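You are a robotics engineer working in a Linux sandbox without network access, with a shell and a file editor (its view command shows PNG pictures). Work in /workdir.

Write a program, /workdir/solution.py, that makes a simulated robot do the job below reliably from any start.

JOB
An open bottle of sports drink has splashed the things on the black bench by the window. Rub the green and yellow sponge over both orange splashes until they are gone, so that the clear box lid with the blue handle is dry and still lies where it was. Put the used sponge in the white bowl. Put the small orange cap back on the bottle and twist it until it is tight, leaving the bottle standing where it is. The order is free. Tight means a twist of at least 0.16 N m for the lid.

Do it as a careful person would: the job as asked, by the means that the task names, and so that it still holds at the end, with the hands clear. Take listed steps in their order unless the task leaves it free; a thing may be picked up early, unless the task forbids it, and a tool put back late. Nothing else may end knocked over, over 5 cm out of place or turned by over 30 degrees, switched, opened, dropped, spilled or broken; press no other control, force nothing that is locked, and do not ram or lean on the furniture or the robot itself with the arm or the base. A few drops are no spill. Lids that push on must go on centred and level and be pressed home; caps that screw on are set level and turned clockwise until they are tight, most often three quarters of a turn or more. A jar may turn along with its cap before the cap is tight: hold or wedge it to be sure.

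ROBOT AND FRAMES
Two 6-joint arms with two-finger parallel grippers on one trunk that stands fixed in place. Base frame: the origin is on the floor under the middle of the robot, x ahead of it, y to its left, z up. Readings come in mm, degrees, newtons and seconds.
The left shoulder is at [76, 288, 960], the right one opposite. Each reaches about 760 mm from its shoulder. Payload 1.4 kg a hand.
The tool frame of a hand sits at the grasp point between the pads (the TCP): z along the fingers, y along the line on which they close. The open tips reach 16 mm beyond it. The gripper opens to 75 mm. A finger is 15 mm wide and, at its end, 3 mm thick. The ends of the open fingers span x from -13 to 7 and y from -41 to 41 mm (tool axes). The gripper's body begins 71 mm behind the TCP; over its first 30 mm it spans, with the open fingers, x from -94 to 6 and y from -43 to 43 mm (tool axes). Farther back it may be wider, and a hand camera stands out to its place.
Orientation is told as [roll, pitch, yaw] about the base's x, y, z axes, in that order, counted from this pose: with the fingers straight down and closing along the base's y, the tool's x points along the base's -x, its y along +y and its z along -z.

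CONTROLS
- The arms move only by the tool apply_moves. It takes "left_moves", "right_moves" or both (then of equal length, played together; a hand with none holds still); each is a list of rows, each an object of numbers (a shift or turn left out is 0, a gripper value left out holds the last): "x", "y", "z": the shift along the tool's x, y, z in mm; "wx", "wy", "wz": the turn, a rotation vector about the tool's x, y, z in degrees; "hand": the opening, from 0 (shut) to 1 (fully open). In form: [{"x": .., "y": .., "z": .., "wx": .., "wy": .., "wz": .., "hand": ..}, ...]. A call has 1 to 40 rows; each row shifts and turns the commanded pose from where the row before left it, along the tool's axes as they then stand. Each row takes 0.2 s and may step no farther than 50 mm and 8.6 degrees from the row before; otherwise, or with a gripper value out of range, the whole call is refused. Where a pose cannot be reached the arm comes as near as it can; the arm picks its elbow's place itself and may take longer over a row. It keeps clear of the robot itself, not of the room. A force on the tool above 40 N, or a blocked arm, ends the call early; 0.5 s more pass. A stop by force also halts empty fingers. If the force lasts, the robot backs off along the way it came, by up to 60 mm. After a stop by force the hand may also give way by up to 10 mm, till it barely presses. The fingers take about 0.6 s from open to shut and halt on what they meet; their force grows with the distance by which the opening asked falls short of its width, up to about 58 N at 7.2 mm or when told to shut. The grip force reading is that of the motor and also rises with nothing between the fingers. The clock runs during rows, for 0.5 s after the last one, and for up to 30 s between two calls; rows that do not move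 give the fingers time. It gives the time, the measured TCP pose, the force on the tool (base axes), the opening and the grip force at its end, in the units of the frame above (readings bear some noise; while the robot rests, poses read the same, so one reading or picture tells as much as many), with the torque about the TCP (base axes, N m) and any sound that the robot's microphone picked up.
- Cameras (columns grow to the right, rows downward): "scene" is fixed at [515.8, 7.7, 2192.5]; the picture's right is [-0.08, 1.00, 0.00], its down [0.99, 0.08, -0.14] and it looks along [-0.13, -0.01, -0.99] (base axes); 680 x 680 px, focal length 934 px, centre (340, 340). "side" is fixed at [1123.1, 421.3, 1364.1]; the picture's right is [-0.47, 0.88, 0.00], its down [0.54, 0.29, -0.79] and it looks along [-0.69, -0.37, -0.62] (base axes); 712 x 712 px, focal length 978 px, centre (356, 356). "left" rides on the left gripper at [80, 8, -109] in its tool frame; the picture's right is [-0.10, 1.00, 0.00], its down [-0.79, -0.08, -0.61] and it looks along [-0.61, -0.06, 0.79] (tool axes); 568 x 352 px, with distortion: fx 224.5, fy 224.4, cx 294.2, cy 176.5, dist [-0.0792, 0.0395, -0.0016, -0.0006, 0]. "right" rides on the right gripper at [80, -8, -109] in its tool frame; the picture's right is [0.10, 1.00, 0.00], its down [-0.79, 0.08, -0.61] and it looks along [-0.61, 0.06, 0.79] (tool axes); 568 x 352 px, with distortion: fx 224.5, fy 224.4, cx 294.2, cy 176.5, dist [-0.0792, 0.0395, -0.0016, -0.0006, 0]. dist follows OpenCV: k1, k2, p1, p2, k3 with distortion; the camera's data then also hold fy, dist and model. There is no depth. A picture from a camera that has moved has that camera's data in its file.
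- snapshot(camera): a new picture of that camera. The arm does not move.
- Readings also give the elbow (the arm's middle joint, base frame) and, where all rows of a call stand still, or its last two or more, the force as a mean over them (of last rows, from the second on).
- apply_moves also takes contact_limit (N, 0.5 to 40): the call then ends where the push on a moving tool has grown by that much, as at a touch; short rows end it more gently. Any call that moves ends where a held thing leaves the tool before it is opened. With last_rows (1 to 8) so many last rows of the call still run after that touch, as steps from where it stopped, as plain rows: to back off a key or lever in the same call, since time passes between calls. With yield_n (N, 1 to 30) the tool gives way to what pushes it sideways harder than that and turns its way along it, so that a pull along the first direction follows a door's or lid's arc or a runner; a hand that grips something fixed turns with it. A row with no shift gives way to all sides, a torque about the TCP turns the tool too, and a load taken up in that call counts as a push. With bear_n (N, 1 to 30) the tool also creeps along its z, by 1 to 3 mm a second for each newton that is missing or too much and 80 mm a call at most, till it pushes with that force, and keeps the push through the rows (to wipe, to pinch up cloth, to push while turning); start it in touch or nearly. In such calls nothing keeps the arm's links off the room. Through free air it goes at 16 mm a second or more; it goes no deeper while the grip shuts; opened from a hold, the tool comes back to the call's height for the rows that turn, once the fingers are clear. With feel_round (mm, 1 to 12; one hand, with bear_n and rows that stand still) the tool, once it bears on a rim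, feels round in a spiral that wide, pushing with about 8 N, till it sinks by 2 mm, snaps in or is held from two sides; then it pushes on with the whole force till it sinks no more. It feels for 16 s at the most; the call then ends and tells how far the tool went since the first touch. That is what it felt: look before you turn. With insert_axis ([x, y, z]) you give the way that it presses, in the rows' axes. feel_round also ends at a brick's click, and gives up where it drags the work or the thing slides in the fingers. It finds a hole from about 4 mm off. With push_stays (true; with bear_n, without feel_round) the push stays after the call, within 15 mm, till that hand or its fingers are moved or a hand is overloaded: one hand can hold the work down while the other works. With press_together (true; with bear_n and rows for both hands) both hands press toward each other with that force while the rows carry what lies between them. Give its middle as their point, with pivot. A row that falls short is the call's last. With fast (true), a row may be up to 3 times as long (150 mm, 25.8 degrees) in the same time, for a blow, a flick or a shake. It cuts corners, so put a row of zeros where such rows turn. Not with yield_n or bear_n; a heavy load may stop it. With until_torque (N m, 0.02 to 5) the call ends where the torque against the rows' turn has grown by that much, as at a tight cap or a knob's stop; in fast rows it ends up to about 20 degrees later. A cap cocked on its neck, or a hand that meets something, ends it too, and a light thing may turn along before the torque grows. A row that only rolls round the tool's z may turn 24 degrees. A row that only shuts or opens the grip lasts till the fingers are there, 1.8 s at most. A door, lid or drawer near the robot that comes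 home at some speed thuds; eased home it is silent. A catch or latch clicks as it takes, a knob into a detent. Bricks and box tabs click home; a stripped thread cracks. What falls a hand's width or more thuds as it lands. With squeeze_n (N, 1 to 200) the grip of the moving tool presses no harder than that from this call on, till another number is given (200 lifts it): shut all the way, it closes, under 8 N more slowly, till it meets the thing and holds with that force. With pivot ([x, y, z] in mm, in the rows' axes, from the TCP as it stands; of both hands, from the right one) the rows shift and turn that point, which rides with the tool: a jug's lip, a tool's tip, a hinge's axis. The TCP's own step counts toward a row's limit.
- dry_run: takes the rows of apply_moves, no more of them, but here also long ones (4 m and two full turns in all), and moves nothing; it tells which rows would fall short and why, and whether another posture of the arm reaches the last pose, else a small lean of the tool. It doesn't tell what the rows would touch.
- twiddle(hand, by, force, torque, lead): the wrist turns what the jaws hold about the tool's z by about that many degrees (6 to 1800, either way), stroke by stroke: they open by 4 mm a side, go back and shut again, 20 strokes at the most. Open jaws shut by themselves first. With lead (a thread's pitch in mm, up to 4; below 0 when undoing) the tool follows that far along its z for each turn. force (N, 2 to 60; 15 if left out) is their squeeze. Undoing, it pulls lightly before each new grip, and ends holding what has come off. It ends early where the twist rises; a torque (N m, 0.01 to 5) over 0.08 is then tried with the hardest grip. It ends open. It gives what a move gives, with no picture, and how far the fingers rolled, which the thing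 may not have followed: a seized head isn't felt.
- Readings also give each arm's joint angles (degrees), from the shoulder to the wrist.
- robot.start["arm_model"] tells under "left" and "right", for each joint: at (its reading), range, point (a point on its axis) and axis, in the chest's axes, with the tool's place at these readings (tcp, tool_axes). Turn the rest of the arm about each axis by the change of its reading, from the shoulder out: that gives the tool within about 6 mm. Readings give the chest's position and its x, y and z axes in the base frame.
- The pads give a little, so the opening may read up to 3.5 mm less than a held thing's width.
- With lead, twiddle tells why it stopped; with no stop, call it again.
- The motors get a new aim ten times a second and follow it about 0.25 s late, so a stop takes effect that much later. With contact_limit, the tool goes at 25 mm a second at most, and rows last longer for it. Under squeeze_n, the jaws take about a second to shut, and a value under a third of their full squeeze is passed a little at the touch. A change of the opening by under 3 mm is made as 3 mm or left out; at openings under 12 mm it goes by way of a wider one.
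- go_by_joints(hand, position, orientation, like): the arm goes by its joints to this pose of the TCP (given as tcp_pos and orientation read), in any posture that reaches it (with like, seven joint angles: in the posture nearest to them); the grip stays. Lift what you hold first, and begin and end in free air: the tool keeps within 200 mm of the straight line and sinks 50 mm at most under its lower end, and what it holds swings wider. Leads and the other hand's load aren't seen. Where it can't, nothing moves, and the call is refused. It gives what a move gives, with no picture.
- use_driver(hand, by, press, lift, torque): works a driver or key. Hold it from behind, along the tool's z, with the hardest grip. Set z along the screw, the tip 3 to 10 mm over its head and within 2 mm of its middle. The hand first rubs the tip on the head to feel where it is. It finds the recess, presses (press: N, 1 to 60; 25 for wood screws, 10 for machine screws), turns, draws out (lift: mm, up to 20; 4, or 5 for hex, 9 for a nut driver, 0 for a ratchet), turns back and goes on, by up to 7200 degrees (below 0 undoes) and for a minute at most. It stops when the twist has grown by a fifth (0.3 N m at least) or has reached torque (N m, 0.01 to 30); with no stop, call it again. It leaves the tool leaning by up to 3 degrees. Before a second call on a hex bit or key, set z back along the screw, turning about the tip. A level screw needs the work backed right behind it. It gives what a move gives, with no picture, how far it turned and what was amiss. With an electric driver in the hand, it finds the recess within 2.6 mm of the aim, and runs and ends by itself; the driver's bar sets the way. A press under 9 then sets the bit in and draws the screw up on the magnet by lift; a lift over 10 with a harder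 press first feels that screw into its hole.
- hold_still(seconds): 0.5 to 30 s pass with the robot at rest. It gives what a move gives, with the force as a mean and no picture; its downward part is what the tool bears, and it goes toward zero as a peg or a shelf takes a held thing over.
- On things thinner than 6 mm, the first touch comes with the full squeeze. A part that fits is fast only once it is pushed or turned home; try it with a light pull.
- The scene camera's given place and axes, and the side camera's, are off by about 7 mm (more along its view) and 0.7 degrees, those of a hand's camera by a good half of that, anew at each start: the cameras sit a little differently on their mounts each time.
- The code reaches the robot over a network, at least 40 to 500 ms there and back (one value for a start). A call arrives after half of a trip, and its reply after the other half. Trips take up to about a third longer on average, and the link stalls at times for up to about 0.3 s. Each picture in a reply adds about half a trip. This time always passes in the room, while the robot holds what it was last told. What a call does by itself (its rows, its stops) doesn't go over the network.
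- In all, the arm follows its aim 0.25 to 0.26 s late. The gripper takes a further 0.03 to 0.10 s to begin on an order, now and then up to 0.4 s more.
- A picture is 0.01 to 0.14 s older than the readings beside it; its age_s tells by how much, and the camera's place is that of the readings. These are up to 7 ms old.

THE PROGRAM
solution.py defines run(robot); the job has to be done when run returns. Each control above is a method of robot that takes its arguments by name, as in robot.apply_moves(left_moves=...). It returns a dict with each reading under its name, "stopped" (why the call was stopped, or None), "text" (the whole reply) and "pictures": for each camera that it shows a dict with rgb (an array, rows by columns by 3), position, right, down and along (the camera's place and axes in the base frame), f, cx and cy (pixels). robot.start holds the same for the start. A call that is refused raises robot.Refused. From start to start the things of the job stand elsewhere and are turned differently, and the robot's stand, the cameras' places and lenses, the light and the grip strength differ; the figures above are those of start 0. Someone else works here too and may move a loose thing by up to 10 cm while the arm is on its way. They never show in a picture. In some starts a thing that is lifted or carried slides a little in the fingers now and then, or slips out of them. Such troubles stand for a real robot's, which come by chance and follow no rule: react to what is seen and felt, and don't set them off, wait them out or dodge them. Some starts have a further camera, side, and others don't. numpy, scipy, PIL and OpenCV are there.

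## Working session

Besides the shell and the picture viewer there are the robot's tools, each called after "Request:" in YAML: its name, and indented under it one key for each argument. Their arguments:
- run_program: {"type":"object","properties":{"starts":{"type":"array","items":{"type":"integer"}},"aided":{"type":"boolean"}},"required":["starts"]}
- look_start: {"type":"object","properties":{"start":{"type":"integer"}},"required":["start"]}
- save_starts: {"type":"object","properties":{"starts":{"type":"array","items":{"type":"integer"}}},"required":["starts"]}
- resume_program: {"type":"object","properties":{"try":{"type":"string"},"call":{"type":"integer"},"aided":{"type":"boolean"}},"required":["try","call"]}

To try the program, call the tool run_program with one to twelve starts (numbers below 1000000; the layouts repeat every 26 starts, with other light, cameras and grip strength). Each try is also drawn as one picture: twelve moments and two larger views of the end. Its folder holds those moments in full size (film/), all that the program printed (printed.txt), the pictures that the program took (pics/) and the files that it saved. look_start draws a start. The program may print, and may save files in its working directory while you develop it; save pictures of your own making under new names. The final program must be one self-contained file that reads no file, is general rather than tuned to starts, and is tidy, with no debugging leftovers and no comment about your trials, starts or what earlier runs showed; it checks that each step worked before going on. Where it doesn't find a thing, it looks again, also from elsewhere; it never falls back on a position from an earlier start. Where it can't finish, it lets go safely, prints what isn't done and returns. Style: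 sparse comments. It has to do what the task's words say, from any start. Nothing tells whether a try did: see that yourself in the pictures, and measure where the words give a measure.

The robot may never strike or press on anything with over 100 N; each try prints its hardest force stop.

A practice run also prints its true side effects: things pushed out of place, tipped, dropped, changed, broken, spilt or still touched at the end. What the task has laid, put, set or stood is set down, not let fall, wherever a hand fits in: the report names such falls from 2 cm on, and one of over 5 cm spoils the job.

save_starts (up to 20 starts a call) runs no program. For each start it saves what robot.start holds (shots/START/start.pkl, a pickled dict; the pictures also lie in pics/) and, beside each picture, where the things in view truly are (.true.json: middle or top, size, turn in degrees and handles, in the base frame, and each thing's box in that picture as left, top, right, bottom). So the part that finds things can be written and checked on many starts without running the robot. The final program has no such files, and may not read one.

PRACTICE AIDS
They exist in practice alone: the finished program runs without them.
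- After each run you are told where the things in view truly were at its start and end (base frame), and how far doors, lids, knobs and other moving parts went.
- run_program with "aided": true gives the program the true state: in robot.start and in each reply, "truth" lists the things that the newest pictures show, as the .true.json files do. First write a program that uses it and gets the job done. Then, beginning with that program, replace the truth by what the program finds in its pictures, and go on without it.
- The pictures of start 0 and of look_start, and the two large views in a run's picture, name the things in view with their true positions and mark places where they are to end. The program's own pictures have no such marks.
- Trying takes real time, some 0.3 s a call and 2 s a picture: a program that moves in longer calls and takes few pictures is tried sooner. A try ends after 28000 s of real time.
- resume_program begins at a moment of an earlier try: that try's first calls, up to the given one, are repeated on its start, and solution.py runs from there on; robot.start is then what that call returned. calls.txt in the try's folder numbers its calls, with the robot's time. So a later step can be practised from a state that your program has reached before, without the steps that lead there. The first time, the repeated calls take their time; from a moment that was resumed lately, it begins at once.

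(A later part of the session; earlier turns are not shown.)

```bash
cd /workdir; cat src/a_geo.py src/b_vis.py
```

```text
from itertools import islice, product

import cv2
import numpy as np
from scipy.ndimage import gaussian_filter1d, map_coordinates
from scipy.spatial.transform import Rotation

# Lengths in mm, angles in degrees, forces in N; a pose is a 4x4 matrix in the base frame.
BENCH = 440.0
UP = np.array([0.0, 0.0, 1.0])
FINGERS_DOWN = np.diag([-1.0, 1.0, -1.0])
ARM_ROOT = {"left": np.array([60.0, 300.0, 960.0]), "right": np.array([60.0, -300.0, 960.0])}
UPPER_ARM, FOREARM, WRIST_LINK, SHOULDER_OFFSET = 264.0, 252.2, 73.9, 20.0
WRIST_IN_TOOL = np.array([-44.0, 0.0, -166.4])
FULL_OPENING = 75.0


def unit(v):
    return v / (np.linalg.norm(v, axis=-1, keepdims=True) + 1e-12)


def wrap(angle, period=360.0):
    return (angle + period / 2) % period - period / 2


def rot(vector):
    return Rotation.from_rotvec(np.asarray(vector, float), degrees=True).as_matrix()


def rotvec(matrix):
    return Rotation.from_matrix(matrix).as_rotvec(degrees=True)


def pose(position=(0, 0, 0), matrix=None):
    T = np.eye(4)
    T[:3, 3] = position
    if matrix is not None:
        T[:3, :3] = matrix
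    return T


def inverse(T):
    return pose(-T[:3, :3].T @ T[:3, 3], T[:3, :3].T)


def apply(T, points):
    return np.asarray(points, float) @ T[:3, :3].T + T[:3, 3]


def shifted(T, shift):
    return pose(T[:3, 3] + shift, T[:3, :3])


def nudged(T, twist):
    """T turned about its own origin by twist[:3] and shifted by twist[3:], in base axes."""
    return pose(T[:3, 3] + twist[3:], rot(twist[:3]) @ T[:3, :3])


def twist_between(A, B):
    return np.r_[rotvec(B[:3, :3] @ A[:3, :3].T), B[:3, 3] - A[:3, 3]]


def heading(T):
    return np.degrees(np.arctan2(T[1, 0], T[0, 0]))


def bearing(side, point):
    x, y = point[:2] - ARM_ROOT[side][:2]
    return np.degrees(np.arctan2(y, x))


def lean(yaw, tilt):
    """Tool axes with the fingers leaning by tilt from straight down toward the bearing yaw."""
    return rot([0, 0, yaw]) @ rot([0, -tilt, 0]) @ FINGERS_DOWN


class Posture:
    """The arm's joints for a tool pose."""

    def __init__(self, side, T):
        x, _, z = T[:3, :3].T
        root, wrist = ARM_ROOT[side], apply(T, WRIST_IN_TOOL)
        out = unit((wrist - root) * [1, 1, 0])
        across = np.array([-out[1], out[0], 0.0])
        link = unit(z - (z @ across) * across)
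        shoulder, knuckle = root + SHOULDER_OFFSET * out, wrist - WRIST_LINK * link
        span = knuckle - shoulder
        self.stretch = np.linalg.norm(span)
        cosine = (self.stretch ** 2 - UPPER_ARM ** 2 - FOREARM ** 2) / (2 * UPPER_ARM * FOREARM)
        bend = np.arccos(np.clip(cosine, -1, 1))
        rise = np.arctan2(span[2], span @ out) + np.arctan2(
            FOREARM * np.sin(bend), UPPER_ARM + FOREARM * np.cos(bend))
        elbow = shoulder + UPPER_ARM * (np.cos(rise) * out + np.sin(rise) * UP)
        swing = np.cross(across, link)
        pitch = np.arctan2(link @ out, link[2]) % (2 * np.pi)
        self.joints = np.degrees([
            np.arctan2(out[1], out[0]), np.pi / 2 - rise, bend, pitch - np.pi / 2 + rise - bend,
            np.arcsin(z @ across), np.arctan2(x @ np.cross(z, swing), x @ swing)]) + [0, 0, 13.7, -13.7, 0, 0]
        self.axes = np.array([UP, across, across, across, -swing, z])
        self.points = np.array([root, shoulder, elbow, knuckle, wrist, wrist])
        self.T, self.tcp = T, T[:3, 3]

    def jacobian(self):
        return np.vstack([self.axes.T, np.radians(np.cross(self.axes, self.tcp - self.points)).T])

    def bent(self, angles):
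        """The tool's pose after the joints have turned by these angles."""
        T = self.T
        for axis, point, angle in list(zip(self.axes, self.points, angles))[::-1]:
            T = pose(point, rot(axis * angle)) @ pose(-point) @ T
        return T

    def torques(self, force, point):
        """What each joint gives, in N m, for the tool to push with this force at this point."""
        return (np.cross(self.axes, point - self.points) @ force) / 1000

    def reachable(self, stretch=508.0, roll=110.0):
        q = np.abs(self.joints)
        return self.stretch < stretch and q[2] < 165 and q[3] < 82 and q[4] < 75 and q[5] < roll


def circle(radius, z, n=48):
    a = (np.arange(n) + 0.5) * 2 * np.pi / n
    return np.c_[radius * np.cos(a), radius * np.sin(a), np.full(n, float(z))]


def turned(*profile):
    return np.vstack([circle(radius, z) for radius, z in profile])


def slab(length, width, corner, *heights):
    c = turned(*[(corner, z) for z in heights])
    return c + np.sign(c) * [length / 2 - corner, width / 2 - corner, 0]


def finger_end(sign, opening):
    corners = np.array([[4.3, 0, 15.8], [4.3, 2.6, 15.8], [-8, 0, 15.8], [-8, 2.6, 15.8],
                        [4.6, 0, 2], [4.6, 6.0, 2], [-12, 0, 2], [-12, 6.0, 2]])
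    return (corners + [0, opening / 2, 0]) * [1, sign, 1]


def finger_hull(sign, opening):
    corners = np.array([[6, 0, -71], [6, 28, -71], [-80, 0, -71], [-80, 28, -71]])
    return np.vstack([finger_end(sign, opening), (corners + [0, opening / 2, 0]) * [1, sign, 1]])


CAP_HEIGHT, CAP_RADIUS = 13.0, 15.7
RING_HEIGHT, BOTTLE_HEIGHT, BOTTLE_RADIUS = 200.0, 213.0, 32.0
SPONGE_SIZE = np.array([90.0, 60.0, 32.0])
BOWL_RADIUS, BOWL_HEIGHT = 84.0, 46.0
LID_HEIGHT = 13.0

# For each thing: the convex parts whose outlines show, as (colour, points, samples).
PARTS = {
    "bowl": [("white", turned((BOWL_RADIUS, BOWL_HEIGHT), (76, 30), (66, 15), (46, 0)), 60)],
    "sponge": [("green", slab(90, 60, 6, 26, 32), 48)],
    "cap": [("orange", turned((CAP_RADIUS, 0.9), (CAP_RADIUS, 10.9), (CAP_RADIUS - 1.2, 12.1)), 40)],
    "bottle": [("orange", turned((16, RING_HEIGHT - 1.5), (16, RING_HEIGHT + 1.5)), 40)],
    "lid": [("blue", slab(55, 110, 1, 15, 21) + [3, 0, 0], 40), ("grey", slab(212, 336, 34, 0, 10), 60)],
}
TURNS = {"sponge": np.arange(0, 180, 10), "lid": np.arange(0, 360, 10)}


def stencil(name, x, y):
    """How the thing looks from above: (height, colour, picture)."""
    r = np.hypot(x, y)
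    if name == "bowl":
        return BOWL_HEIGHT, "white", r < BOWL_RADIUS
    if name == "sponge":
        return SPONGE_SIZE[2], "green", (abs(x) < 45) & (abs(y) < 30)
    if name == "cap":
        return CAP_HEIGHT / 2, "orange", r < CAP_RADIUS
    if name == "bottle":
        return RING_HEIGHT, "orange", np.exp(-((r - 14.8) / 2.2) ** 2)
    return 20.0, "blue", (abs(x - 3) < 27.5) & (abs(y) < 55) & ((x > 16) | (abs(y) > 41))


STENCIL_SIZE = {"bowl": (100, 4.0), "sponge": (66, 3.0), "cap": (27, 1.5), "bottle": (23, 1.0), "lid": (72, 3.0)}


class View:
    """A picture; T is the camera's pose, and for a hand camera `reading` is the tool's as read."""

    def __init__(self, name, picture, reading=None, opening=None):
        self.name, self.reading, self.opening = name, reading, opening
        self.rgb = np.asarray(picture["rgb"], np.float32)
        self.size = np.array(self.rgb.shape[1::-1])
        u, _, vt = np.linalg.svd(np.array([picture["right"], picture["down"], picture["along"]], float).T)
        self.given = self.T = pose(picture["position"], u @ vt)
        self.f = float(picture["f"])
        self.K = np.array([[self.f, 0, picture["cx"] - 0.5], [0, picture.get("fy", self.f), picture["cy"] - 0.5],
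                           [0, 0, 1]])
        self.dist = np.array(picture.get("dist", np.zeros(5)), float)
        self.clear = np.ones(self.rgb.shape[:2], np.uint8)
        r, g, b = cv2.GaussianBlur(self.rgb, (0, 0), 0.6).transpose(2, 0, 1)
        self.colour = {"white": np.minimum(np.minimum(r, g), b), "green": np.minimum(g - r, g - b), "blue": b - r,
                       "orange": r - g, "grey": (r + g + b) / 3, "dark": -r}

    def project(self, points):
        C = apply(inverse(self.T), points)
        depth = np.maximum(C[..., 2], 1e-3)
        x, y = C[..., 0] / depth, C[..., 1] / depth
        r = np.minimum(x * x + y * y, 6.0)
        k1, k2, p1, p2, k3 = self.dist
        gain = 1 + r * (k1 + r * (k2 + r * k3))
        xy = np.stack([x * gain + 2 * p1 * x * y + p2 * (r + 2 * x * x),
                       y * gain + p1 * (r + 2 * y * y) + 2 * p2 * x * y], -1)
        return np.clip(xy * np.diag(self.K)[:2] + self.K[:2, 2], -1e4, 1e4)

    def rays(self, pixels):
        """Directions in the camera's own axes."""
        xy = cv2.undistortPointsIter(np.asarray(pixels, float).reshape(-1, 1, 2), self.K, self.dist, None, None,
                                     (3, 30, 1e-6)).reshape(-1, 2)
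        return unit(np.c_[xy, np.ones(len(xy))])

    def sees(self, points):
        uv = self.project(points)
        return map_coordinates(self.clear, [uv[..., 1], uv[..., 0]], order=0) > 0

    def hide(self, points, margin=3):
        """Mark the pixels behind a convex body as blocked."""
        rim = self.outline(points, 60)[0]
        if len(rim):
            blocked = np.zeros_like(self.clear)
            cv2.fillPoly(blocked, [np.round(self.project(rim)).astype(np.int32)], 1)
            self.clear &= 1 - cv2.dilate(blocked, np.ones((2 * margin + 1,) * 2, np.uint8))

    def sample(self, image, points):
        uv = self.project(points).astype(np.float32)
        return cv2.remap(image, uv[..., 0], uv[..., 1], cv2.INTER_LINEAR)

    def outline(self, points, count):
        """Points spread along the silhouette of a convex body, and its outward normals in the picture."""
        C = apply(inverse(self.T), points)
        points, C = points[C[:, 2] > 10], C[C[:, 2] > 10]
        if len(points) < 4:
            return np.zeros((0, 3)), np.zeros((0, 2))
        xy = (C[:, :2] / C[:, 2:]).astype(np.float32)
        hull = cv2.convexHull(xy, returnPoints=False)[:, 0]
        hull = np.r_[hull, hull[0]]
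        length = np.r_[0, np.cumsum(np.linalg.norm(np.diff(xy[hull], axis=0), axis=1))]
        at = (np.arange(count) + 0.5) / count * length[-1]
        k = np.searchsorted(length, at) - 1
        a, b = points[hull[k]], points[hull[k + 1]]
        rim = a + ((at - length[k]) / (length[k + 1] - length[k]))[:, None] * (b - a)
        along = unit(self.project(rim + 0.01 * (b - a)) - self.project(rim))
        return rim, np.c_[along[:, 1], -along[:, 0]]

    def edges(self, colour, rim, normals, reach):
        """For each rim point the steepest fall of the colour near it, as a plane through the camera."""
        uv, steps = self.project(rim), np.arange(-reach - 2, reach + 2.01, 0.25)
        line = uv[:, None] + steps[None, :, None] * normals[:, None]
        where = [line[..., 1], line[..., 0]]
        visible = map_coordinates(self.clear, where, order=0).all(1)
        profile = map_coordinates(self.colour[colour], where, order=1, mode="nearest")
        fall = -4 * gaussian_filter1d(profile, 3, axis=1, order=1, mode="nearest")
        k, i = np.argmax(fall[:, 8:-8], 1) + 8, np.arange(len(uv))
        a, b, c = fall[i, k - 1], fall[i, k], fall[i, k + 1]
        typical = np.percentile(b[visible], 75) if visible.any() else 0
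        found = visible & (b > max(2.0, 0.3 * typical)) & (b >= a) & (b >= c)
        edge = uv + (steps[k] + 0.125 * (a - c) / np.minimum(a - 2 * b + c, -1e-9))[:, None] * normals
        edge[~found] = self.size / 2
        ray = self.rays(edge)
        plane = unit(np.cross(ray, self.rays(edge + normals[:, ::-1] * [-1, 1]) - ray))
        outward = self.rays(edge + normals) - ray
        return plane / ((plane * outward).sum(1, keepdims=True) + 1e-12), found, visible


class Sight:
    """Edges of one thing in one view: its own points, and the planes in which they were seen."""

    def __init__(self, view, parts, T, reach, keep=None):
        self.view, self.parts, self.keep = view, parts, keep
        points, planes, self.visible, self.total = [np.zeros((0, 3))], [np.zeros((0, 3))], 0, 0
        for colour, body, count in parts:
            rim, normals = view.outline(apply(T, body), count)
            if keep is not None and len(rim):
                wanted = keep(rim)
                rim, normals = rim[wanted], normals[wanted]
            self.total += len(rim)
            if len(rim):
                plane, found, visible = view.edges(colour, rim, normals, reach)
                points.append(apply(inverse(T), rim[found]))
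                planes.append(plane[found])
                self.visible += visible.sum()
        self.points, self.planes = np.vstack(points), np.vstack(planes)

    def misfit(self, T):
        """Pixels by which the outline at T lies outside the edges, and their slope for a twist of T."""
        points = apply(T, self.points)
        ray = points - self.view.T[:3, 3]
        slope = self.planes @ self.view.T[:3, :3].T / np.linalg.norm(ray, axis=1, keepdims=True)
        return (slope * ray).sum(1), np.c_[np.radians(np.cross(points - T[:3, 3], slope)), slope]


NARROW, WIDE = (6, 4, 2.5, 2, 1.5), (12, 8, 4, 2.5, 2, 1.5)


def flat(spread):
    """The spread of a thing that can only slide."""
    return np.array([0, 0, 0, spread, spread, 0.0])


def match(view, parts, T, spread, reaches=NARROW, keep=None):
    """Fit a thing's pose to its edges; spread is how far each part of the twist may be off."""
    twist, prior = np.zeros(6), np.diag(1 / np.maximum(spread, 1e-3) ** 2)
    for reach in reaches:
        sight = Sight(view, parts, nudged(T, twist), reach, keep)
        for _ in range(4):
            error, slope = sight.misfit(nudged(T, twist))
            weight = 1 / (1 + (error / max(0.5, reach / 3)) ** 2) / 0.7 ** 2
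            twist = twist - np.linalg.solve(slope.T * weight @ slope + prior,
                                            slope.T @ (weight * error) + prior @ twist)
    sight.T = nudged(T, twist)
    sight.good = int((abs(sight.misfit(sight.T)[0]) < 0.9).sum())
    sight.quality = sight.good / max(sight.visible, 0.4 * sight.total, 1)
    return sight


def candidates(view, name, zone, count=3):
    """Places where a thing's stencil matches the picture spread out at the thing's height."""
    half, step = STENCIL_SIZE[name]
    height, colour, _ = stencil(name, 0.0, 0.0)
    x0, x1, y0, y1 = zone
    X, Y = np.meshgrid(np.arange(x0 - half, x1 + half, step), np.arange(y0 - half, y1 + half, step), indexing="ij")
    grid = np.stack([X, Y, np.full_like(X, BENCH + height)], -1)
    tone = view.colour[colour] if colour == "white" else view.colour[colour] / (view.colour["grey"] + 30) * 150
    plan = view.sample(np.maximum(tone, 0) * view.clear, grid)
    offsets = np.arange(-int(half / step), int(half / step) + 1) * step
    x, y = np.meshgrid(offsets, offsets, indexing="ij")
    turns = TURNS.get(name, [0])
    scores = []
    for turn in turns:
        c, s = np.cos(np.radians(turn)), np.sin(np.radians(turn))
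        shape = stencil(name, c * x + s * y, c * y - s * x)[2].astype(np.float32)
        shape -= shape.mean()
        contrast = cv2.matchTemplate(plan, shape, cv2.TM_CCORR) / (shape ** 2).sum()
        likeness = np.maximum(cv2.matchTemplate(plan, shape, cv2.TM_CCOEFF_NORMED), 0)
        scores.append(likeness * np.clip(contrast / 25, 0, 1))
    score, best = np.max(scores, 0), np.argmax(scores, 0)
    found = []
    for _ in range(count):
        i, j = np.unravel_index(np.argmax(score), score.shape)
        if score[i, j] > 0.3:
            place = [X[i, j] - offsets[0], Y[i, j] - offsets[0], BENCH]
            found.append((float(score[i, j]), pose(place, rot([0, 0, turns[best[i, j]]]))))
        cv2.circle(score, (int(j), int(i)), int(half / step), 0, -1)
    return found
```

```bash
cd /workdir; cat src/c_map.py src/d_arm.py src/e_room.py
```

```text
class Unknown:
    """Some numbers to be estimated, with the spread that they are expected to have about zero."""

    def __init__(self, spread):
        self.spread = np.array(spread, float)
        self.value = np.zeros(len(self.spread))


class Place(Unknown):
    """Where a thing stands for as long as nobody moves it; a perched one lies on another."""

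    def __init__(self, T, perched=False):
        super().__init__([6, 6, 30, 100, 100, 10] if perched else [0.01, 0.01, 30, 100, 100, 0.4])
        self.perched, self.first = perched, pose([T[0, 3], T[1, 3], BENCH + 12 * perched], rot([0, 0, heading(T)]))

    @property
    def T(self):
        return nudged(self.first, self.value)


class Survey:
    """Bundle adjustment of the things' places, one arm's joint errors and the cameras' mounts."""

    def __init__(self, side):
        self.side = side
        self.joints = Unknown([1.0, 1.5, 2.5, 3.5, 2.0, 3.0, 0.7, 0.7, 0.7])
        self.mounts = {side: Unknown([0.3, 0.3, 0.3, 3.5, 3.0, 4.0]), "scene": Unknown([0.5, 0.5, 0.5, 5, 5, 10])}
        self.places, self.sights, self.views = {}, [], []

    def error_slope(self, reading):
        """How the tool's true pose follows the joints' zero errors and their sag under the arm's weight."""
        posture = Posture(self.side, reading)
        J = posture.jacobian()
        out = np.cross(posture.axes[1], UP)
        overhang = (apply(reading, [-44, 0, -110]) - posture.points[1:4]) @ out
        return np.c_[J, J[:, 1:4] * (overhang - [400, 200, 0]) / 200]

    def true_pose(self, reading):
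        return nudged(reading, self.error_slope(reading) @ self.joints.value)

    def add_view(self, view):
        if view.reading is None:
            view.slack = Unknown([0.01] * 6)
        else:
            view.slack = Unknown([0.15, 0.15, 0.15, 0.8, 0.8, 0.8])
            view.slope = self.error_slope(view.reading)
        for old in self.views[:-2]:
            old.rgb = old.colour = old.clear = None
        self.views.append(view)
        self.aim(view)

    def aim(self, view):
        mount = self.mounts[view.name].value
        view.T = view.given @ pose(mount[3:], rot(mount[:3]))
        if view.reading is not None:
            view.tool = nudged(view.reading, view.slope @ self.joints.value + view.slack.value)
            view.T = view.tool @ inverse(view.reading) @ view.T

    def add_sight(self, sight, place):
        """place None stands for the fingers of the view's own hand."""
        sight.place, sight.blur = place, Unknown([0.3])
        self.sights.append(sight)

    def terms(self, sight):
        """A sight's misfit in pixels and its slope for each unknown."""
        view = sight.view
        T = view.tool if sight.place is None else sight.place.T
        error, slope = sight.misfit(T)

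        def about(point):
            return np.c_[slope[:, :3] + np.radians(np.cross(T[:3, 3] - point, slope[:, 3:])), slope[:, 3:]]

        camera_axes = np.kron(np.eye(2), view.T[:3, :3])
        slopes = [(self.mounts[view.name], -about(view.T[:3, 3]) @ camera_axes),
                  (sight.blur, np.ones((len(error), 1)))]
        if sight.place is not None:
            slopes.append((sight.place, slope))
            if view.reading is not None:
                by_tool = -about(view.tool[:3, 3])
                slopes += [(view.slack, by_tool), (self.joints, by_tool @ view.slope)]
        return error + sight.blur.value, slopes

    def solve(self, tolerances=(3, 1.5, 0.7, 0.7)):
        for tolerance in tolerances:
            terms = [self.terms(sight) for sight in self.sights]
            unknowns = list(dict.fromkeys(unknown for _, slopes in terms for unknown, _ in slopes))
            if not unknowns:
                return
            ends = np.cumsum([len(unknown.value) for unknown in unknowns])
            index = {unknown: np.arange(end - len(unknown.value), end) for unknown, end in zip(unknowns, ends)}
            prior = 1 / np.concatenate([unknown.spread for unknown in unknowns]) ** 2
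            normal, pull = np.diag(prior), prior * np.concatenate([unknown.value for unknown in unknowns])
            for error, slopes in terms:
                at = np.concatenate([index[unknown] for unknown, _ in slopes])
                slope = np.hstack([part for _, part in slopes])
                weight = 1 / (1 + (error / tolerance) ** 2) / 0.8 ** 2
                normal[np.ix_(at, at)] += slope.T * weight @ slope
                pull[at] += slope.T @ (weight * error)
            step = np.linalg.solve(normal, pull)
            for unknown in unknowns:
                unknown.value = unknown.value - step[index[unknown]]
            for view in self.views:
                self.aim(view)


CRUISE = 770.0
JOINT_PLAY = np.array([0.13, 0.7, 0.33, 0.22, 0.22, 0.22])
JOINT_STIFFNESS = np.radians([80.0, 80.0, 80.0, 10.0, 10.0, 10.0])
MOST_BEND = np.array([8.6, 8.6, 8.6, 15.0, 15.0, 15.0])  # led much farther, the arm counts as blocked
ROW_KEYS = "x", "y", "z", "wx", "wy", "wz"


class Trouble(Exception):
    """A step did not work out."""


def line(A, B, step=30.0, turn=5.0):
    """Poses from A to B, easing out toward the end."""
    twist = twist_between(A, B)
    count = int(np.ceil(max(np.linalg.norm(twist[3:]) / step, np.linalg.norm(twist[:3]) / turn, 1e-3)))
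    shares = np.cumsum([1.0] * count + ([0.6, 0.3, 0.1] if count > 1 else [0.3]))
    return [nudged(A, twist * share / shares[-1]) for share in shares]


class Arm:
    """Moves one arm in true poses, allowing for its reading errors and for the friction in its joints."""

    def __init__(self, robot, side, survey):
        self.robot, self.side, self.survey = robot, side, survey
        self.note(robot.start)
        self.command = self.reading
        self.mount = inverse(self.reading) @ View(side, robot.start["pictures"][side]).given
        self.last_view, self.bend = None, np.zeros(6)

    def note(self, reply):
        self.reply = reply
        turn = Rotation.from_euler("xyz", reply[self.side + "_orientation"], degrees=True).as_matrix()
        self.reading = pose(reply[self.side + "_tcp_pos"], turn @ FINGERS_DOWN)
        self.opening, self.squeeze = reply[self.side + "_opening"], reply[self.side + "_grasp_force"]
        self.force, self.torque = reply[self.side + "_contact_force"], reply[self.side + "_wrist_torque"]

    def true(self, reading):
        T = self.survey.true_pose(reading)
        if self.last_view is None:
            return T
        away = np.linalg.norm(twist_between(self.last_view.reading, reading) * [3, 3, 3, 1, 1, 1])
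        return nudged(T, self.last_view.slack.value * np.exp(-(away / 120) ** 2))

    @property
    def T(self):
        return self.true(self.reading)

    def as_read(self, T):
        reading = T
        for _ in range(4):
            reading = nudged(reading, twist_between(self.true(reading), T))
        return reading

    def joints(self, reading):
        return Posture(self.side, reading).joints

    def reaches(self, T, stretch=500.0, roll=110.0):
        return Posture(self.side, self.as_read(T)).reachable(stretch, roll)

    def send(self, commands, opening=None, **options):
        rows = []
        for command in commands:
            start, twist = self.command, twist_between(self.command, command)
            parts = int(max(np.linalg.norm(twist[:3]) / 8.5, np.linalg.norm(twist[3:]) / 49)) + 1
            for part in range(1, parts + 1):
                before, self.command = self.command, nudged(start, twist * part / parts)
                step = inverse(before) @ self.command
                rows.append(dict(zip(ROW_KEYS, map(float, np.r_[step[:3, 3], rotvec(step[:3, :3])]))))
        if opening is not None:
            rows[0]["hand"] = float(np.clip(opening / FULL_OPENING, 0, 1))
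        for k in range(0, len(rows), 40):
            reply = self.robot.apply_moves(**{self.side + "_moves": rows[k:k + 40]}, **options)
            self.note(reply)
            stopped = reply["stopped"] or next((key for key in reply if "out of reach" in key), None)
            if stopped:
                self.relax()
                raise Trouble(stopped)

    def relax(self):
        """Command the pose that the arm is in, so that the command is known again."""
        self.command, self.bend = self.reading, np.zeros(6)
        self.note(self.robot.go_by_joints(
            hand=self.side, position=self.reply[self.side + "_tcp_pos"],
            orientation=self.reply[self.side + "_orientation"], like=self.reply[self.side + "_joint angles"]))

    def follow(self, readings, play=JOINT_PLAY, force=(0, 0, 0), point=(0, 0, 0), afresh=False, **options):
        """Lead each joint by its play, so that it arrives in spite of its friction, and by its share of a
        force to be exerted at a point of the tool. Joints that stay keep their aim, unless afresh."""
        at = self.joints(self.reading)
        aim = at if afresh else self.joints(self.command) - self.bend
        commands, bend = [], self.bend
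        for k, reading in enumerate(readings):
            posture, T = Posture(self.side, reading), self.true(reading)
            moving = abs(posture.joints - at) > 0.04
            aim = np.where(moving, posture.joints + play * np.sign(posture.joints - at), aim)
            at = np.where(moving, posture.joints, at)
            wanted = Posture(self.side, T).torques(force, apply(T, point)) / JOINT_STIFFNESS
            wanted /= max(1, max(abs(wanted) / MOST_BEND))
            self.bend = bend + (wanted - bend) * min(1, (k + 1) / min(4, len(readings)))
            commands.append(posture.bent(aim + self.bend - posture.joints))
        self.send(commands, **options)
        if np.linalg.norm((self.reading - readings[-1])[:3, 3]) > 25:
            raise Trouble("the hand is not where it was sent")

    def move(self, T, step=30.0, **options):
        self.follow(line(self.reading, self.as_read(T), step), **options)

    def travel(self, T, **options):
        """Straight up, across above everything on the bench, and straight down."""
        if self.T[2, 3] < CRUISE - 15:
            self.move(shifted(self.T, [0, 0, CRUISE - self.T[2, 3]]))
        top = shifted(T, [0, 0, max(0.0, CRUISE - T[2, 3])])
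        if abs(self.joints(self.reading)[5] - self.joints(top)[5]) > 130:
            halfway = (self.T[:3, 3] + top[:3, 3]) / 2
            self.move(pose(halfway, lean(bearing(self.side, halfway), 15)))
        self.move(top, **options)
        if T[2, 3] < CRUISE:
            self.move(T)

    def settle(self, T, tolerance=1.2, tries=3):
        """Creep to T, pulling a little harder on the joints that stick."""
        goal, play = self.as_read(T), JOINT_PLAY
        for _ in range(tries):
            off = twist_between(self.reading, goal)
            if np.linalg.norm(off[3:]) < tolerance and np.linalg.norm(off[:3]) < tolerance:
                return True
            before = self.joints(self.reading)
            self.follow(line(self.reading, goal, 3.0, 1.0), play)
            wanted, moved = self.joints(goal) - before, self.joints(self.reading) - before
            play = np.where((abs(wanted) > 0.06) & (abs(moved) < 0.4 * abs(wanted)), play + 0.1, JOINT_PLAY)
        return False

    def feel_down(self, T, push=2.5, point=(0, 0, 0), steps=6):
        """Sink along the plumb line through T till the tool rests on something."""
        for step in range(steps):
            before = self.T[2, 3]
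            self.follow([self.as_read(shifted(T, (before - 1 - T[2, 3]) * UP))] * 3, force=-push * UP, point=point)
            P('   feel', np.round(self.T[:3, 3] - T[:3, 3], 1))
            if step and before - self.T[2, 3] < 0.5:
                return
        raise Trouble("the hand met nothing where it should have")

    def grip(self, opening, **options):
        self.send([self.command], opening, **options)

    def look(self):
        picture = self.robot.snapshot(camera=self.side)["pictures"][self.side]
        view = View(self.side, picture, self.reading, self.opening)
        view.given = self.reading @ self.mount
        self.survey.add_view(view)
        self.last_view = view
        return view




def hand_spheres(side, opening):
    """Rows of centre and radius that cover the hand, in the tool frame."""
    spheres = []
    for sign in (-1, 1):
        for share in np.linspace(0, 1, 7):
            z, radius = 13 - 84 * share, 3 + 7 * share
            for x in np.linspace(2 - 6 * share, -6 - 68 * share, 5):
                spheres.append([x, sign * (opening / 2 + radius - 1), z, radius])
    spheres += [[x, y, -88, 18] for x in (-10, -33, -55, -78) for y in (-32, 0, 32)]
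    spheres += [[-44, 0, z, 36] for z in (-115, -140, -166)]
    camera = np.array([88, 8 if side == "left" else -8, -119])
    spheres += [[*camera, 22]] + [[*(camera + ([-20, 0, -100] - camera) * share), 10] for share in (0.25, 0.45, 0.65)]
    return np.array(spheres, float)


def arm_spheres(side, T, opening):
    spheres = hand_spheres(side, opening)
    joints = Posture(side, T).points
    links = np.vstack([np.linspace(joints[2], joints[3], 5), joints[3:5]])
    return np.vstack([apply(T, spheres[:, :3]), links]), np.r_[spheres[:, 3], np.full(len(links), 40.0)]


def box_distance(points, half):
    outside = abs(points) - half
    return np.linalg.norm(np.maximum(outside, 0), axis=1) + np.minimum(outside.max(1), 0)


def distance_to(name, points):
    """Rough distance from points in a thing's frame to the thing."""
    r, z = np.hypot(points[:, 0], points[:, 1]), points[:, 2]
    if name == "bottle":
        width = np.interp(z, [145, 190], [BOTTLE_RADIUS, 17])
        return box_distance(np.c_[r - width + 32, z], [32, BOTTLE_HEIGHT + 3])
    if name == "bowl":
        hollow = np.minimum(z - 3, 0.7 * (z - r + 37))
        return np.maximum(box_distance(np.c_[r, z], [BOWL_RADIUS + 1, BOWL_HEIGHT + 1]), hollow)
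    if name == "sponge":
        return box_distance(points, SPONGE_SIZE * [0.5, 0.5, 1])
    if name == "cap":
        return box_distance(np.c_[r, z], [CAP_RADIUS, CAP_HEIGHT])
    return np.minimum(box_distance(points, [106, 168, LID_HEIGHT]), box_distance(points, [32, 68, 22]))


def gap_between(points, things, radii=0.0):
    """The least gap between spheres and the things, which are given as poses by name."""
    return min([(distance_to(name, apply(inverse(T), points)) - radii).min() for name, T in things.items()] + [1e3])


def hidden(eye, points, things):
    """Which of the points the things hide from the eye."""
    return np.array([gap_between(np.linspace(point, eye, 40), things) < 1 for point in points])


def clearance(side, T, opening, things):
    """The least gap between the arm at T and the things or the bench."""
    centres, radii = arm_spheres(side, T, opening)
    raised = (centres - T[:3, 3]) @ T[:3, 2] < -60
    return min((centres[raised, 2] - radii[raised]).min() - BENCH, gap_between(centres, things, radii))


def straddle(thing, yaw, tilt, clear=2.0):
    """The tool pose that has the pads beside a thing's middle and the fingertips just clear of the bench."""
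    R = lean(yaw, tilt)
    pad = R @ [-2.5, 0, 10.8]
    return pose(thing[:3, 3] + [-pad[0], -pad[1], clear - (finger_end(1, 0) @ R[2]).min()], R)


def room_above(side, T, opening, things):
    """The least gap for the arm on its way down to T."""
    return min(clearance(side, shifted(T, height * UP), opening, things) for height in (0, 30, 60, 100, 150, 200))
```

```bash
cd /workdir; cat src/f_see.py
```

```text
BENCH_ZONE = (260, 700, -480, 480)
PERIOD = {"sponge": 180.0, "lid": 360.0}
BODY = {"cap": PARTS["cap"][0][1], "sponge": slab(96, 64, 6, -4, 34)}
OPENING = {"cap": 55.0, "sponge": FULL_OPENING}
TIP_HEIGHT = {"cap": 2.0, "sponge": 10.0}
FOOT = {"cap": 16.0, "sponge": 45.0, "bottle": 32.0, "bowl": 46.0, "lid": 106.0}
CAP_SQUEEZE = 40.0
SPONGE_SQUEEZE, SPONGE_PINCH = 7.0, 32.0  # pinched much thinner, foam squirts out of the fingers

# Place, yaw and tilt for the left hand; the right one's are mirrored.
REST = (330, 330, 850), 0, 0
OUTLOOKS = [((400, 150, 800), 0, -20), ((400, 150, 800), -70, 0), ((400, 150, 800), 50, 0), ((420, 230, 770), 0, 10),
            ((450, 350, 790), 20, -5), ((390, 10, 780), -20, 5), ((490, 170, 780), 0, 5)]
SHOVE = 30.0


class Hand:
    """An arm with its camera and its own survey of the bench: finds, picks and sets down things."""

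    def __init__(self, robot, side):
        self.robot, self.side, self.survey = robot, side, Survey(side)
        self.arm = Arm(robot, side, self.survey)
        self.held = self.grip = None
        self.calibrated = self.shoved = False

    def where(self, name):
        if name not in self.survey.places:
            raise Trouble(f"the {name} is not to be seen")
        return self.survey.places[name].T

    def things(self, *but):
        return {name: place.T for name, place in self.survey.places.items() if name not in but}

    def perched(self, name, T):
        """Whether a thing seen at T lies on the lid or in the bowl."""
        under = {other: place for other, place in self.things().items() if other in ("lid", "bowl")}
        return name in BODY and gap_between(np.array([[T[0, 3], T[1, 3], BENCH]]), under) < FOOT[name] / 2

    def go_to(self, position, yaw, tilt, **options):
        sign = 1 if self.side == "left" else -1
        self.arm.travel(pose(np.multiply(position, [1, sign, 1]), lean(yaw * sign, tilt)), **options)

    def picture(self, margin=3, hide_held=True):
        view = self.arm.look()
        for sign in (-1, 1):
            view.hide(apply(view.tool, finger_hull(sign, view.opening)), margin)
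        if self.held and hide_held:
            view.hide(apply(view.tool @ self.grip, BODY[self.held]), 2)
        return view

    def measure_fingers(self):
        view = self.arm.look()
        parts = [("dark", finger_end(sign, view.opening), 40) for sign in (-1, 1)]

        def tips(rim):
            own = apply(inverse(view.tool), rim)
            return (own[:, 2] > 4) & (own[:, 0] > -6)

        sight = match(view, parts, view.tool, np.array([0, 0, 0, 4, 4, 4]), (8, 6, 4, 2.5, 2, 1.5), tips)
        P('fingers', self.side, view.opening, sight.quality, sight.good)
        if sight.quality > 0.6:
            self.survey.add_sight(sight, None)
            self.survey.solve()

    def find(self, view, name, tolerance):
        """The best sight of a thing in the view, and whether it is where it was."""
        place = self.survey.places.get(name)
        if place is not None:
            sight = match(view, PARTS[name], place.T, np.array([1, 1, 3, 3, 3, 3.0]))
            P('    pred', name, round(sight.quality, 2), sight.good, sight.visible, np.round(twist_between(place.T, sight.T), 1))
            if sight.quality > 0.6 and tolerance < 30:
                return sight, True
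        best = None
        for score, guess in candidates(view, name, BENCH_ZONE, 2):
            sight = match(view, PARTS[name], guess, np.array([2, 2, 8, 10, 10, 10.0]))
            stayed = place is not None and np.linalg.norm((guess - place.T)[:2, 3]) < tolerance
            merit = score * sight.quality + 0.15 * stayed
            P('    cand', name, round(score, 2), round(sight.quality, 2), np.round(guess[:2, 3]), stayed)
            if merit > 0.5 and (best is None or merit > best[0]):
                best = merit, sight, stayed
        return best[1:] if best else (None, False)

    def observe(self, view, names=PARTS):
        """Add what the view shows to the survey, and return the names of the things seen."""
        earlier = {sight.view for sight in self.survey.sights if sight.view.name == view.name and sight.place}
        practised = len(earlier) >= (1 if view.name == "scene" else 3)
        seen = set()
        for name in [name for name in names if name != self.held]:
            sight, stayed = self.find(view, name, 15 if practised else 80)
            if sight is None:
                continue
            if not stayed:
                P('  NEW PLACE', name, np.round(sight.T[:3, 3]))
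                self.survey.places[name] = Place(sight.T, self.perched(name, sight.T))
            turn = heading(sight.T) - heading(self.where(name))
            if name in PERIOD:
                turn -= wrap(turn, PERIOD[name])
            sight.points = sight.points @ rot([0, 0, turn]).T
            self.survey.add_sight(sight, self.survey.places[name])
            seen.add(name)
        self.survey.solve()
        return seen

    def look(self, *names):
        return self.observe(self.picture(), names or PARTS)

    def picture_from_above(self):
        view = View("scene", self.robot.snapshot(camera="scene")["pictures"]["scene"])
        self.survey.add_view(view)
        centres, radii = arm_spheres(self.side, self.arm.T, self.arm.opening)
        for part in (slice(None, -7), slice(-7, None)):
            view.hide((centres[part, None] + radii[part, None, None] * circle(1, 0, 8)).reshape(-1, 3), 2)
        if self.held:
            view.hide(apply(self.arm.T @ self.grip, BODY[self.held]))
        return view

    def calibrate(self):
        """Pictures of the fingers and of the things from several sides tell the arm's and the camera's errors."""
        self.go_to((430, 250, 830), 0, 25)
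        for opening in (FULL_OPENING, 30):
            self.arm.grip(opening)
            self.measure_fingers()
        self.arm.grip(FULL_OPENING)
        for outlook in OUTLOOKS[:4]:
            self.go_to(*outlook)
            self.look()
        self.calibrated = True

    def look_around(self, *needed):
        """Look the bench over, and from one place after another while a needed thing is missing."""
        if not self.calibrated:
            self.calibrate()
        seen = self.look() | self.observe(self.picture_from_above())
        for outlook in OUTLOOKS:
            if seen.issuperset(needed):
                return
            self.go_to(*outlook)
            seen |= self.look() | self.observe(self.picture_from_above())
        for name in set(needed) - seen:
            self.survey.places.pop(name, None)

    def confirm(self, *needed):
        """Make sure that nothing has been moved, and that the needed things are in sight."""
        before = self.things()
        self.check_hold()
        view = self.picture()
        seen = self.observe(view, before)
        if not seen.issuperset(needed):
            seen |= self.observe(self.picture_from_above(), before)
            seen |= {name for name in needed if match(view, PARTS[name], self.where(name), flat(3)).quality > 0.35}
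        moved = any(np.linalg.norm((self.where(name) - T)[:2, 3]) > 20 for name, T in before.items())
        if moved or not seen.issuperset(needed):
            raise Trouble("things are not where they were")

    def pick(self, name, yaw, tilt, along=0.0, higher=0.0):
        """Where they can, the fingertips first touch the bench: the camera's height then tells how far off the thing is."""
        def facing(thing):
            turn = yaw + (wrap(heading(thing) - yaw, PERIOD[name]) if name in PERIOD else 0)
            return pose(thing[:3, 3], rot([0, 0, turn]))

        def goal(thing, clear=2.0):
            return straddle(facing(thing) @ pose([along, 0, 0]), heading(facing(thing)), tilt, clear)

        arm, clear = self.arm, TIP_HEIGHT[name] + higher
        arm.travel(goal(self.where(name), clear + 100), opening=OPENING[name])
        self.confirm()
        arm.move(goal(self.where(name), clear + 30))
        self.confirm(name)
        thing = self.where(name)
        if not higher and not self.survey.places[name].perched:
            arm.move(goal(thing), step=5)
            arm.feel_down(goal(thing))
            view = self.picture()
            thing = shifted(thing, (apply(view.tool, finger_end(1, 0))[:, 2].min() - BENCH) * UP)
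            sight = match(view, PARTS[name], thing, flat(8) if name == "cap" else np.array([4, 4, 4, 8, 8, 4]), WIDE,
                          lambda rim: ~hidden(view.T[:3, 3], rim, self.things(name, "lid")))
            P('  pick', round(sight.quality, 2), np.round(twist_between(self.where(name), sight.T), 1))
            if sight.quality < 0.4:
                raise Trouble(f"the {name} is not where it was")
            thing = sight.T if name == "cap" else thing
        arm.move(goal(thing, clear + 1), step=3)
        arm.settle(goal(thing, clear), 1.5)
        if name == "cap":
            arm.grip(0, squeeze_n=CAP_SQUEEZE)
            view = self.picture(1)
            self.grip = inverse(view.tool) @ facing(match(view, PARTS[name], thing, flat(3.2)).T)
        else:
            self.grip = inverse(arm.T) @ facing(thing)
            self.grip[1, 3] = 0
            arm.grip(SPONGE_PINCH, squeeze_n=SPONGE_SQUEEZE)
        P('  grip', np.round((self.grip - inverse(goal(thing, clear)) @ thing)[:3, 3], 1), arm.opening)
        self.held = name
        del self.survey.places[name]
        arm.move(shifted(arm.T, 20 * UP), step=8)
        self.check_hold()

    def holds(self, name):
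        return 27 < self.arm.opening < 34 if name == "cap" else self.arm.squeeze > 1.5

    def check_hold(self):
        name = self.held
        if name and not self.holds(name):
            self.held = None
            raise Trouble(f"the {name} is not in the fingers")

    def carry(self, spot):
        """Bring the held thing to a pose by the lowest way that is clear."""
        arm, goal, things = self.arm, spot @ inverse(self.grip), self.things()
        start = arm.T

        def clear(T):
            return (arm.reaches(T, 508, 115) and clearance(self.side, T, arm.opening, things) > 10
                    and gap_between(apply(T @ self.grip, BODY[self.held][::3]), things) > 8)

        for rise in range(0, 150, 15):
            height = max(start[2, 3], goal[2, 3]) + rise
            ends = [shifted(T, (height - T[2, 3]) * UP) for T in (start, goal)]
            if all(clear(T) for T in line(*ends, 25, 10)):
                for T in ends:
                    arm.move(T)
                    self.check_hold()
                return arm.move(goal)
        arm.travel(goal)

    def set_down(self, spot):
        """From above the spot, lower the held thing till it rests, let go and rise."""
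        arm, T = self.arm, spot @ inverse(self.grip)
        self.check_hold()
        arm.move(shifted(T, 4 * UP), step=5)
        arm.feel_down(T, point=self.grip[:3, 3], steps=14)
        name, self.held = self.held, None
        arm.follow([arm.reading] * 2, afresh=True)
        arm.grip(OPENING[name])
        arm.move(shifted(arm.T, 55 * UP), step=8)

    def bounds(self, name):
        """Between these corners a thing stands no nearer the bench's edges than the others do."""
        if not self.things():
            raise Trouble("the bench is not to be seen")
        feet = np.vstack([apply(T, circle(FOOT[other], 0, 12))[:, :2] for other, T in self.things().items()])
        return feet.min(0) + FOOT[name], feet.max(0) - FOOT[name]

    def free_spots(self):
        """Clear places on the bench to set the held thing down."""
        things, body, options = self.things(), BODY[self.held][::3], []
        low, high = self.bounds(self.held)
        for x in np.arange(low[0], high[0], 20):
            for y in np.arange(low[1], high[1], 20):
                for swing in (0, -30, 30, -60, 60):
                    spot = pose([x, y, BENCH], rot([0, 0, bearing(self.side, np.array([x, y])) + swing]))
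                    gap = gap_between(apply(spot, body), things)
                    if gap > 15:
                        way = np.linalg.norm((spot - self.arm.T)[:2, 3])
                        options.append((min(gap, 35) - 0.05 * (way + abs(swing)), spot))
        for _, spot in sorted(options, key=lambda option: -option[0]):
            T = spot @ inverse(self.grip)
            if self.arm.reaches(T) and room_above(self.side, T, OPENING[self.held], things) > 8:
                yield spot

    def put_on_bench(self, spot=None):
        spot = next(self.free_spots(), None) if spot is None else spot
        if spot is None:
            raise Trouble(f"no room to set the {self.held} down")
        self.carry(shifted(spot, 25 * UP))
        self.confirm()
        self.set_down(spot)

    def shove_path(self, way):
        """The tool's poses before and after it has pushed the bowl along by its rim, or None."""
        bowl, others = self.where("bowl"), self.things("bowl")
        rim = bowl[:3, 3] - BOWL_RADIUS * way + (BOWL_HEIGHT - 4) * UP
        for swing, tilt in product((0, -45, 45, -90, 90), range(0, 41, 10)):
            start = pose(rim, lean(bearing(self.side, rim) + swing, tilt))
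            while room_above(self.side, start, 0, {"bowl": bowl}) < 8 and np.linalg.norm(start[:3, 3] - rim) < 40:
                start = shifted(start, -2 * way)
            ends = start, shifted(start, (SHOVE + 8) * way)
            if np.linalg.norm(start[:3, 3] - rim) < 40 and all(
                    self.arm.reaches(T) and room_above(self.side, T, 0, others) > 8 for T in ends):
                return ends

    def make_room(self, name, merit):
        """Nudge the bowl, just once, to where merit(things) rates the grasp at a thing best."""
        bowl, (low, high), options = self.where("bowl"), self.bounds("bowl"), []
        for way in circle(1, 0, 18):
            moved = shifted(bowl, SHOVE * way)
            if (np.all(low - 10 < moved[:2, 3]) and np.all(moved[:2, 3] < high + 10)
                    and gap_between(apply(moved, PARTS["bowl"][0][1]), self.things("bowl")) > 5):
                options.append((merit({**self.things(name), "bowl": moved}), way))
        paths = (self.shove_path(way) for rating, way in sorted(options, key=lambda option: -option[0]) if rating > 0)
        path = None if self.shoved else next(filter(None, paths), None)
        if path is None:
            raise Trouble(f"no room for the hand at the {name}")
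        start, end = path
        P('SHOVE', np.round(start[:3, 3]), np.round(end[:3, 3]), [(round(r), w[:2].round(1)) for r, w in options])
        self.arm.travel(shifted(start, 50 * UP), opening=0)
        self.confirm()
        self.arm.move(start, step=8)
        self.shoved = True
        del self.survey.places["bowl"]
        self.arm.move(end, step=4)
        self.arm.move(start, step=8)
        self.go_to(*OUTLOOKS[0], opening=FULL_OPENING)
        self.look_around(name, "bowl")

    def recover(self):
        """After trouble: keep what is still held, else open the fingers, and rise clear of the work."""
        arm = self.arm
        arm.note(self.robot.hold_still(seconds=0.5))
        arm.relax()
        self.survey.places = {name: Place(place.T, place.perched) for name, place in self.survey.places.items()}
        if not (self.held and self.holds(self.held)):
            self.held = None
            arm.grip(max(arm.opening, OPENING["cap"]) if arm.opening < 38 else FULL_OPENING)
        if arm.T[2, 3] < CRUISE:
            arm.move(shifted(arm.T, 40 * UP), step=8)
```

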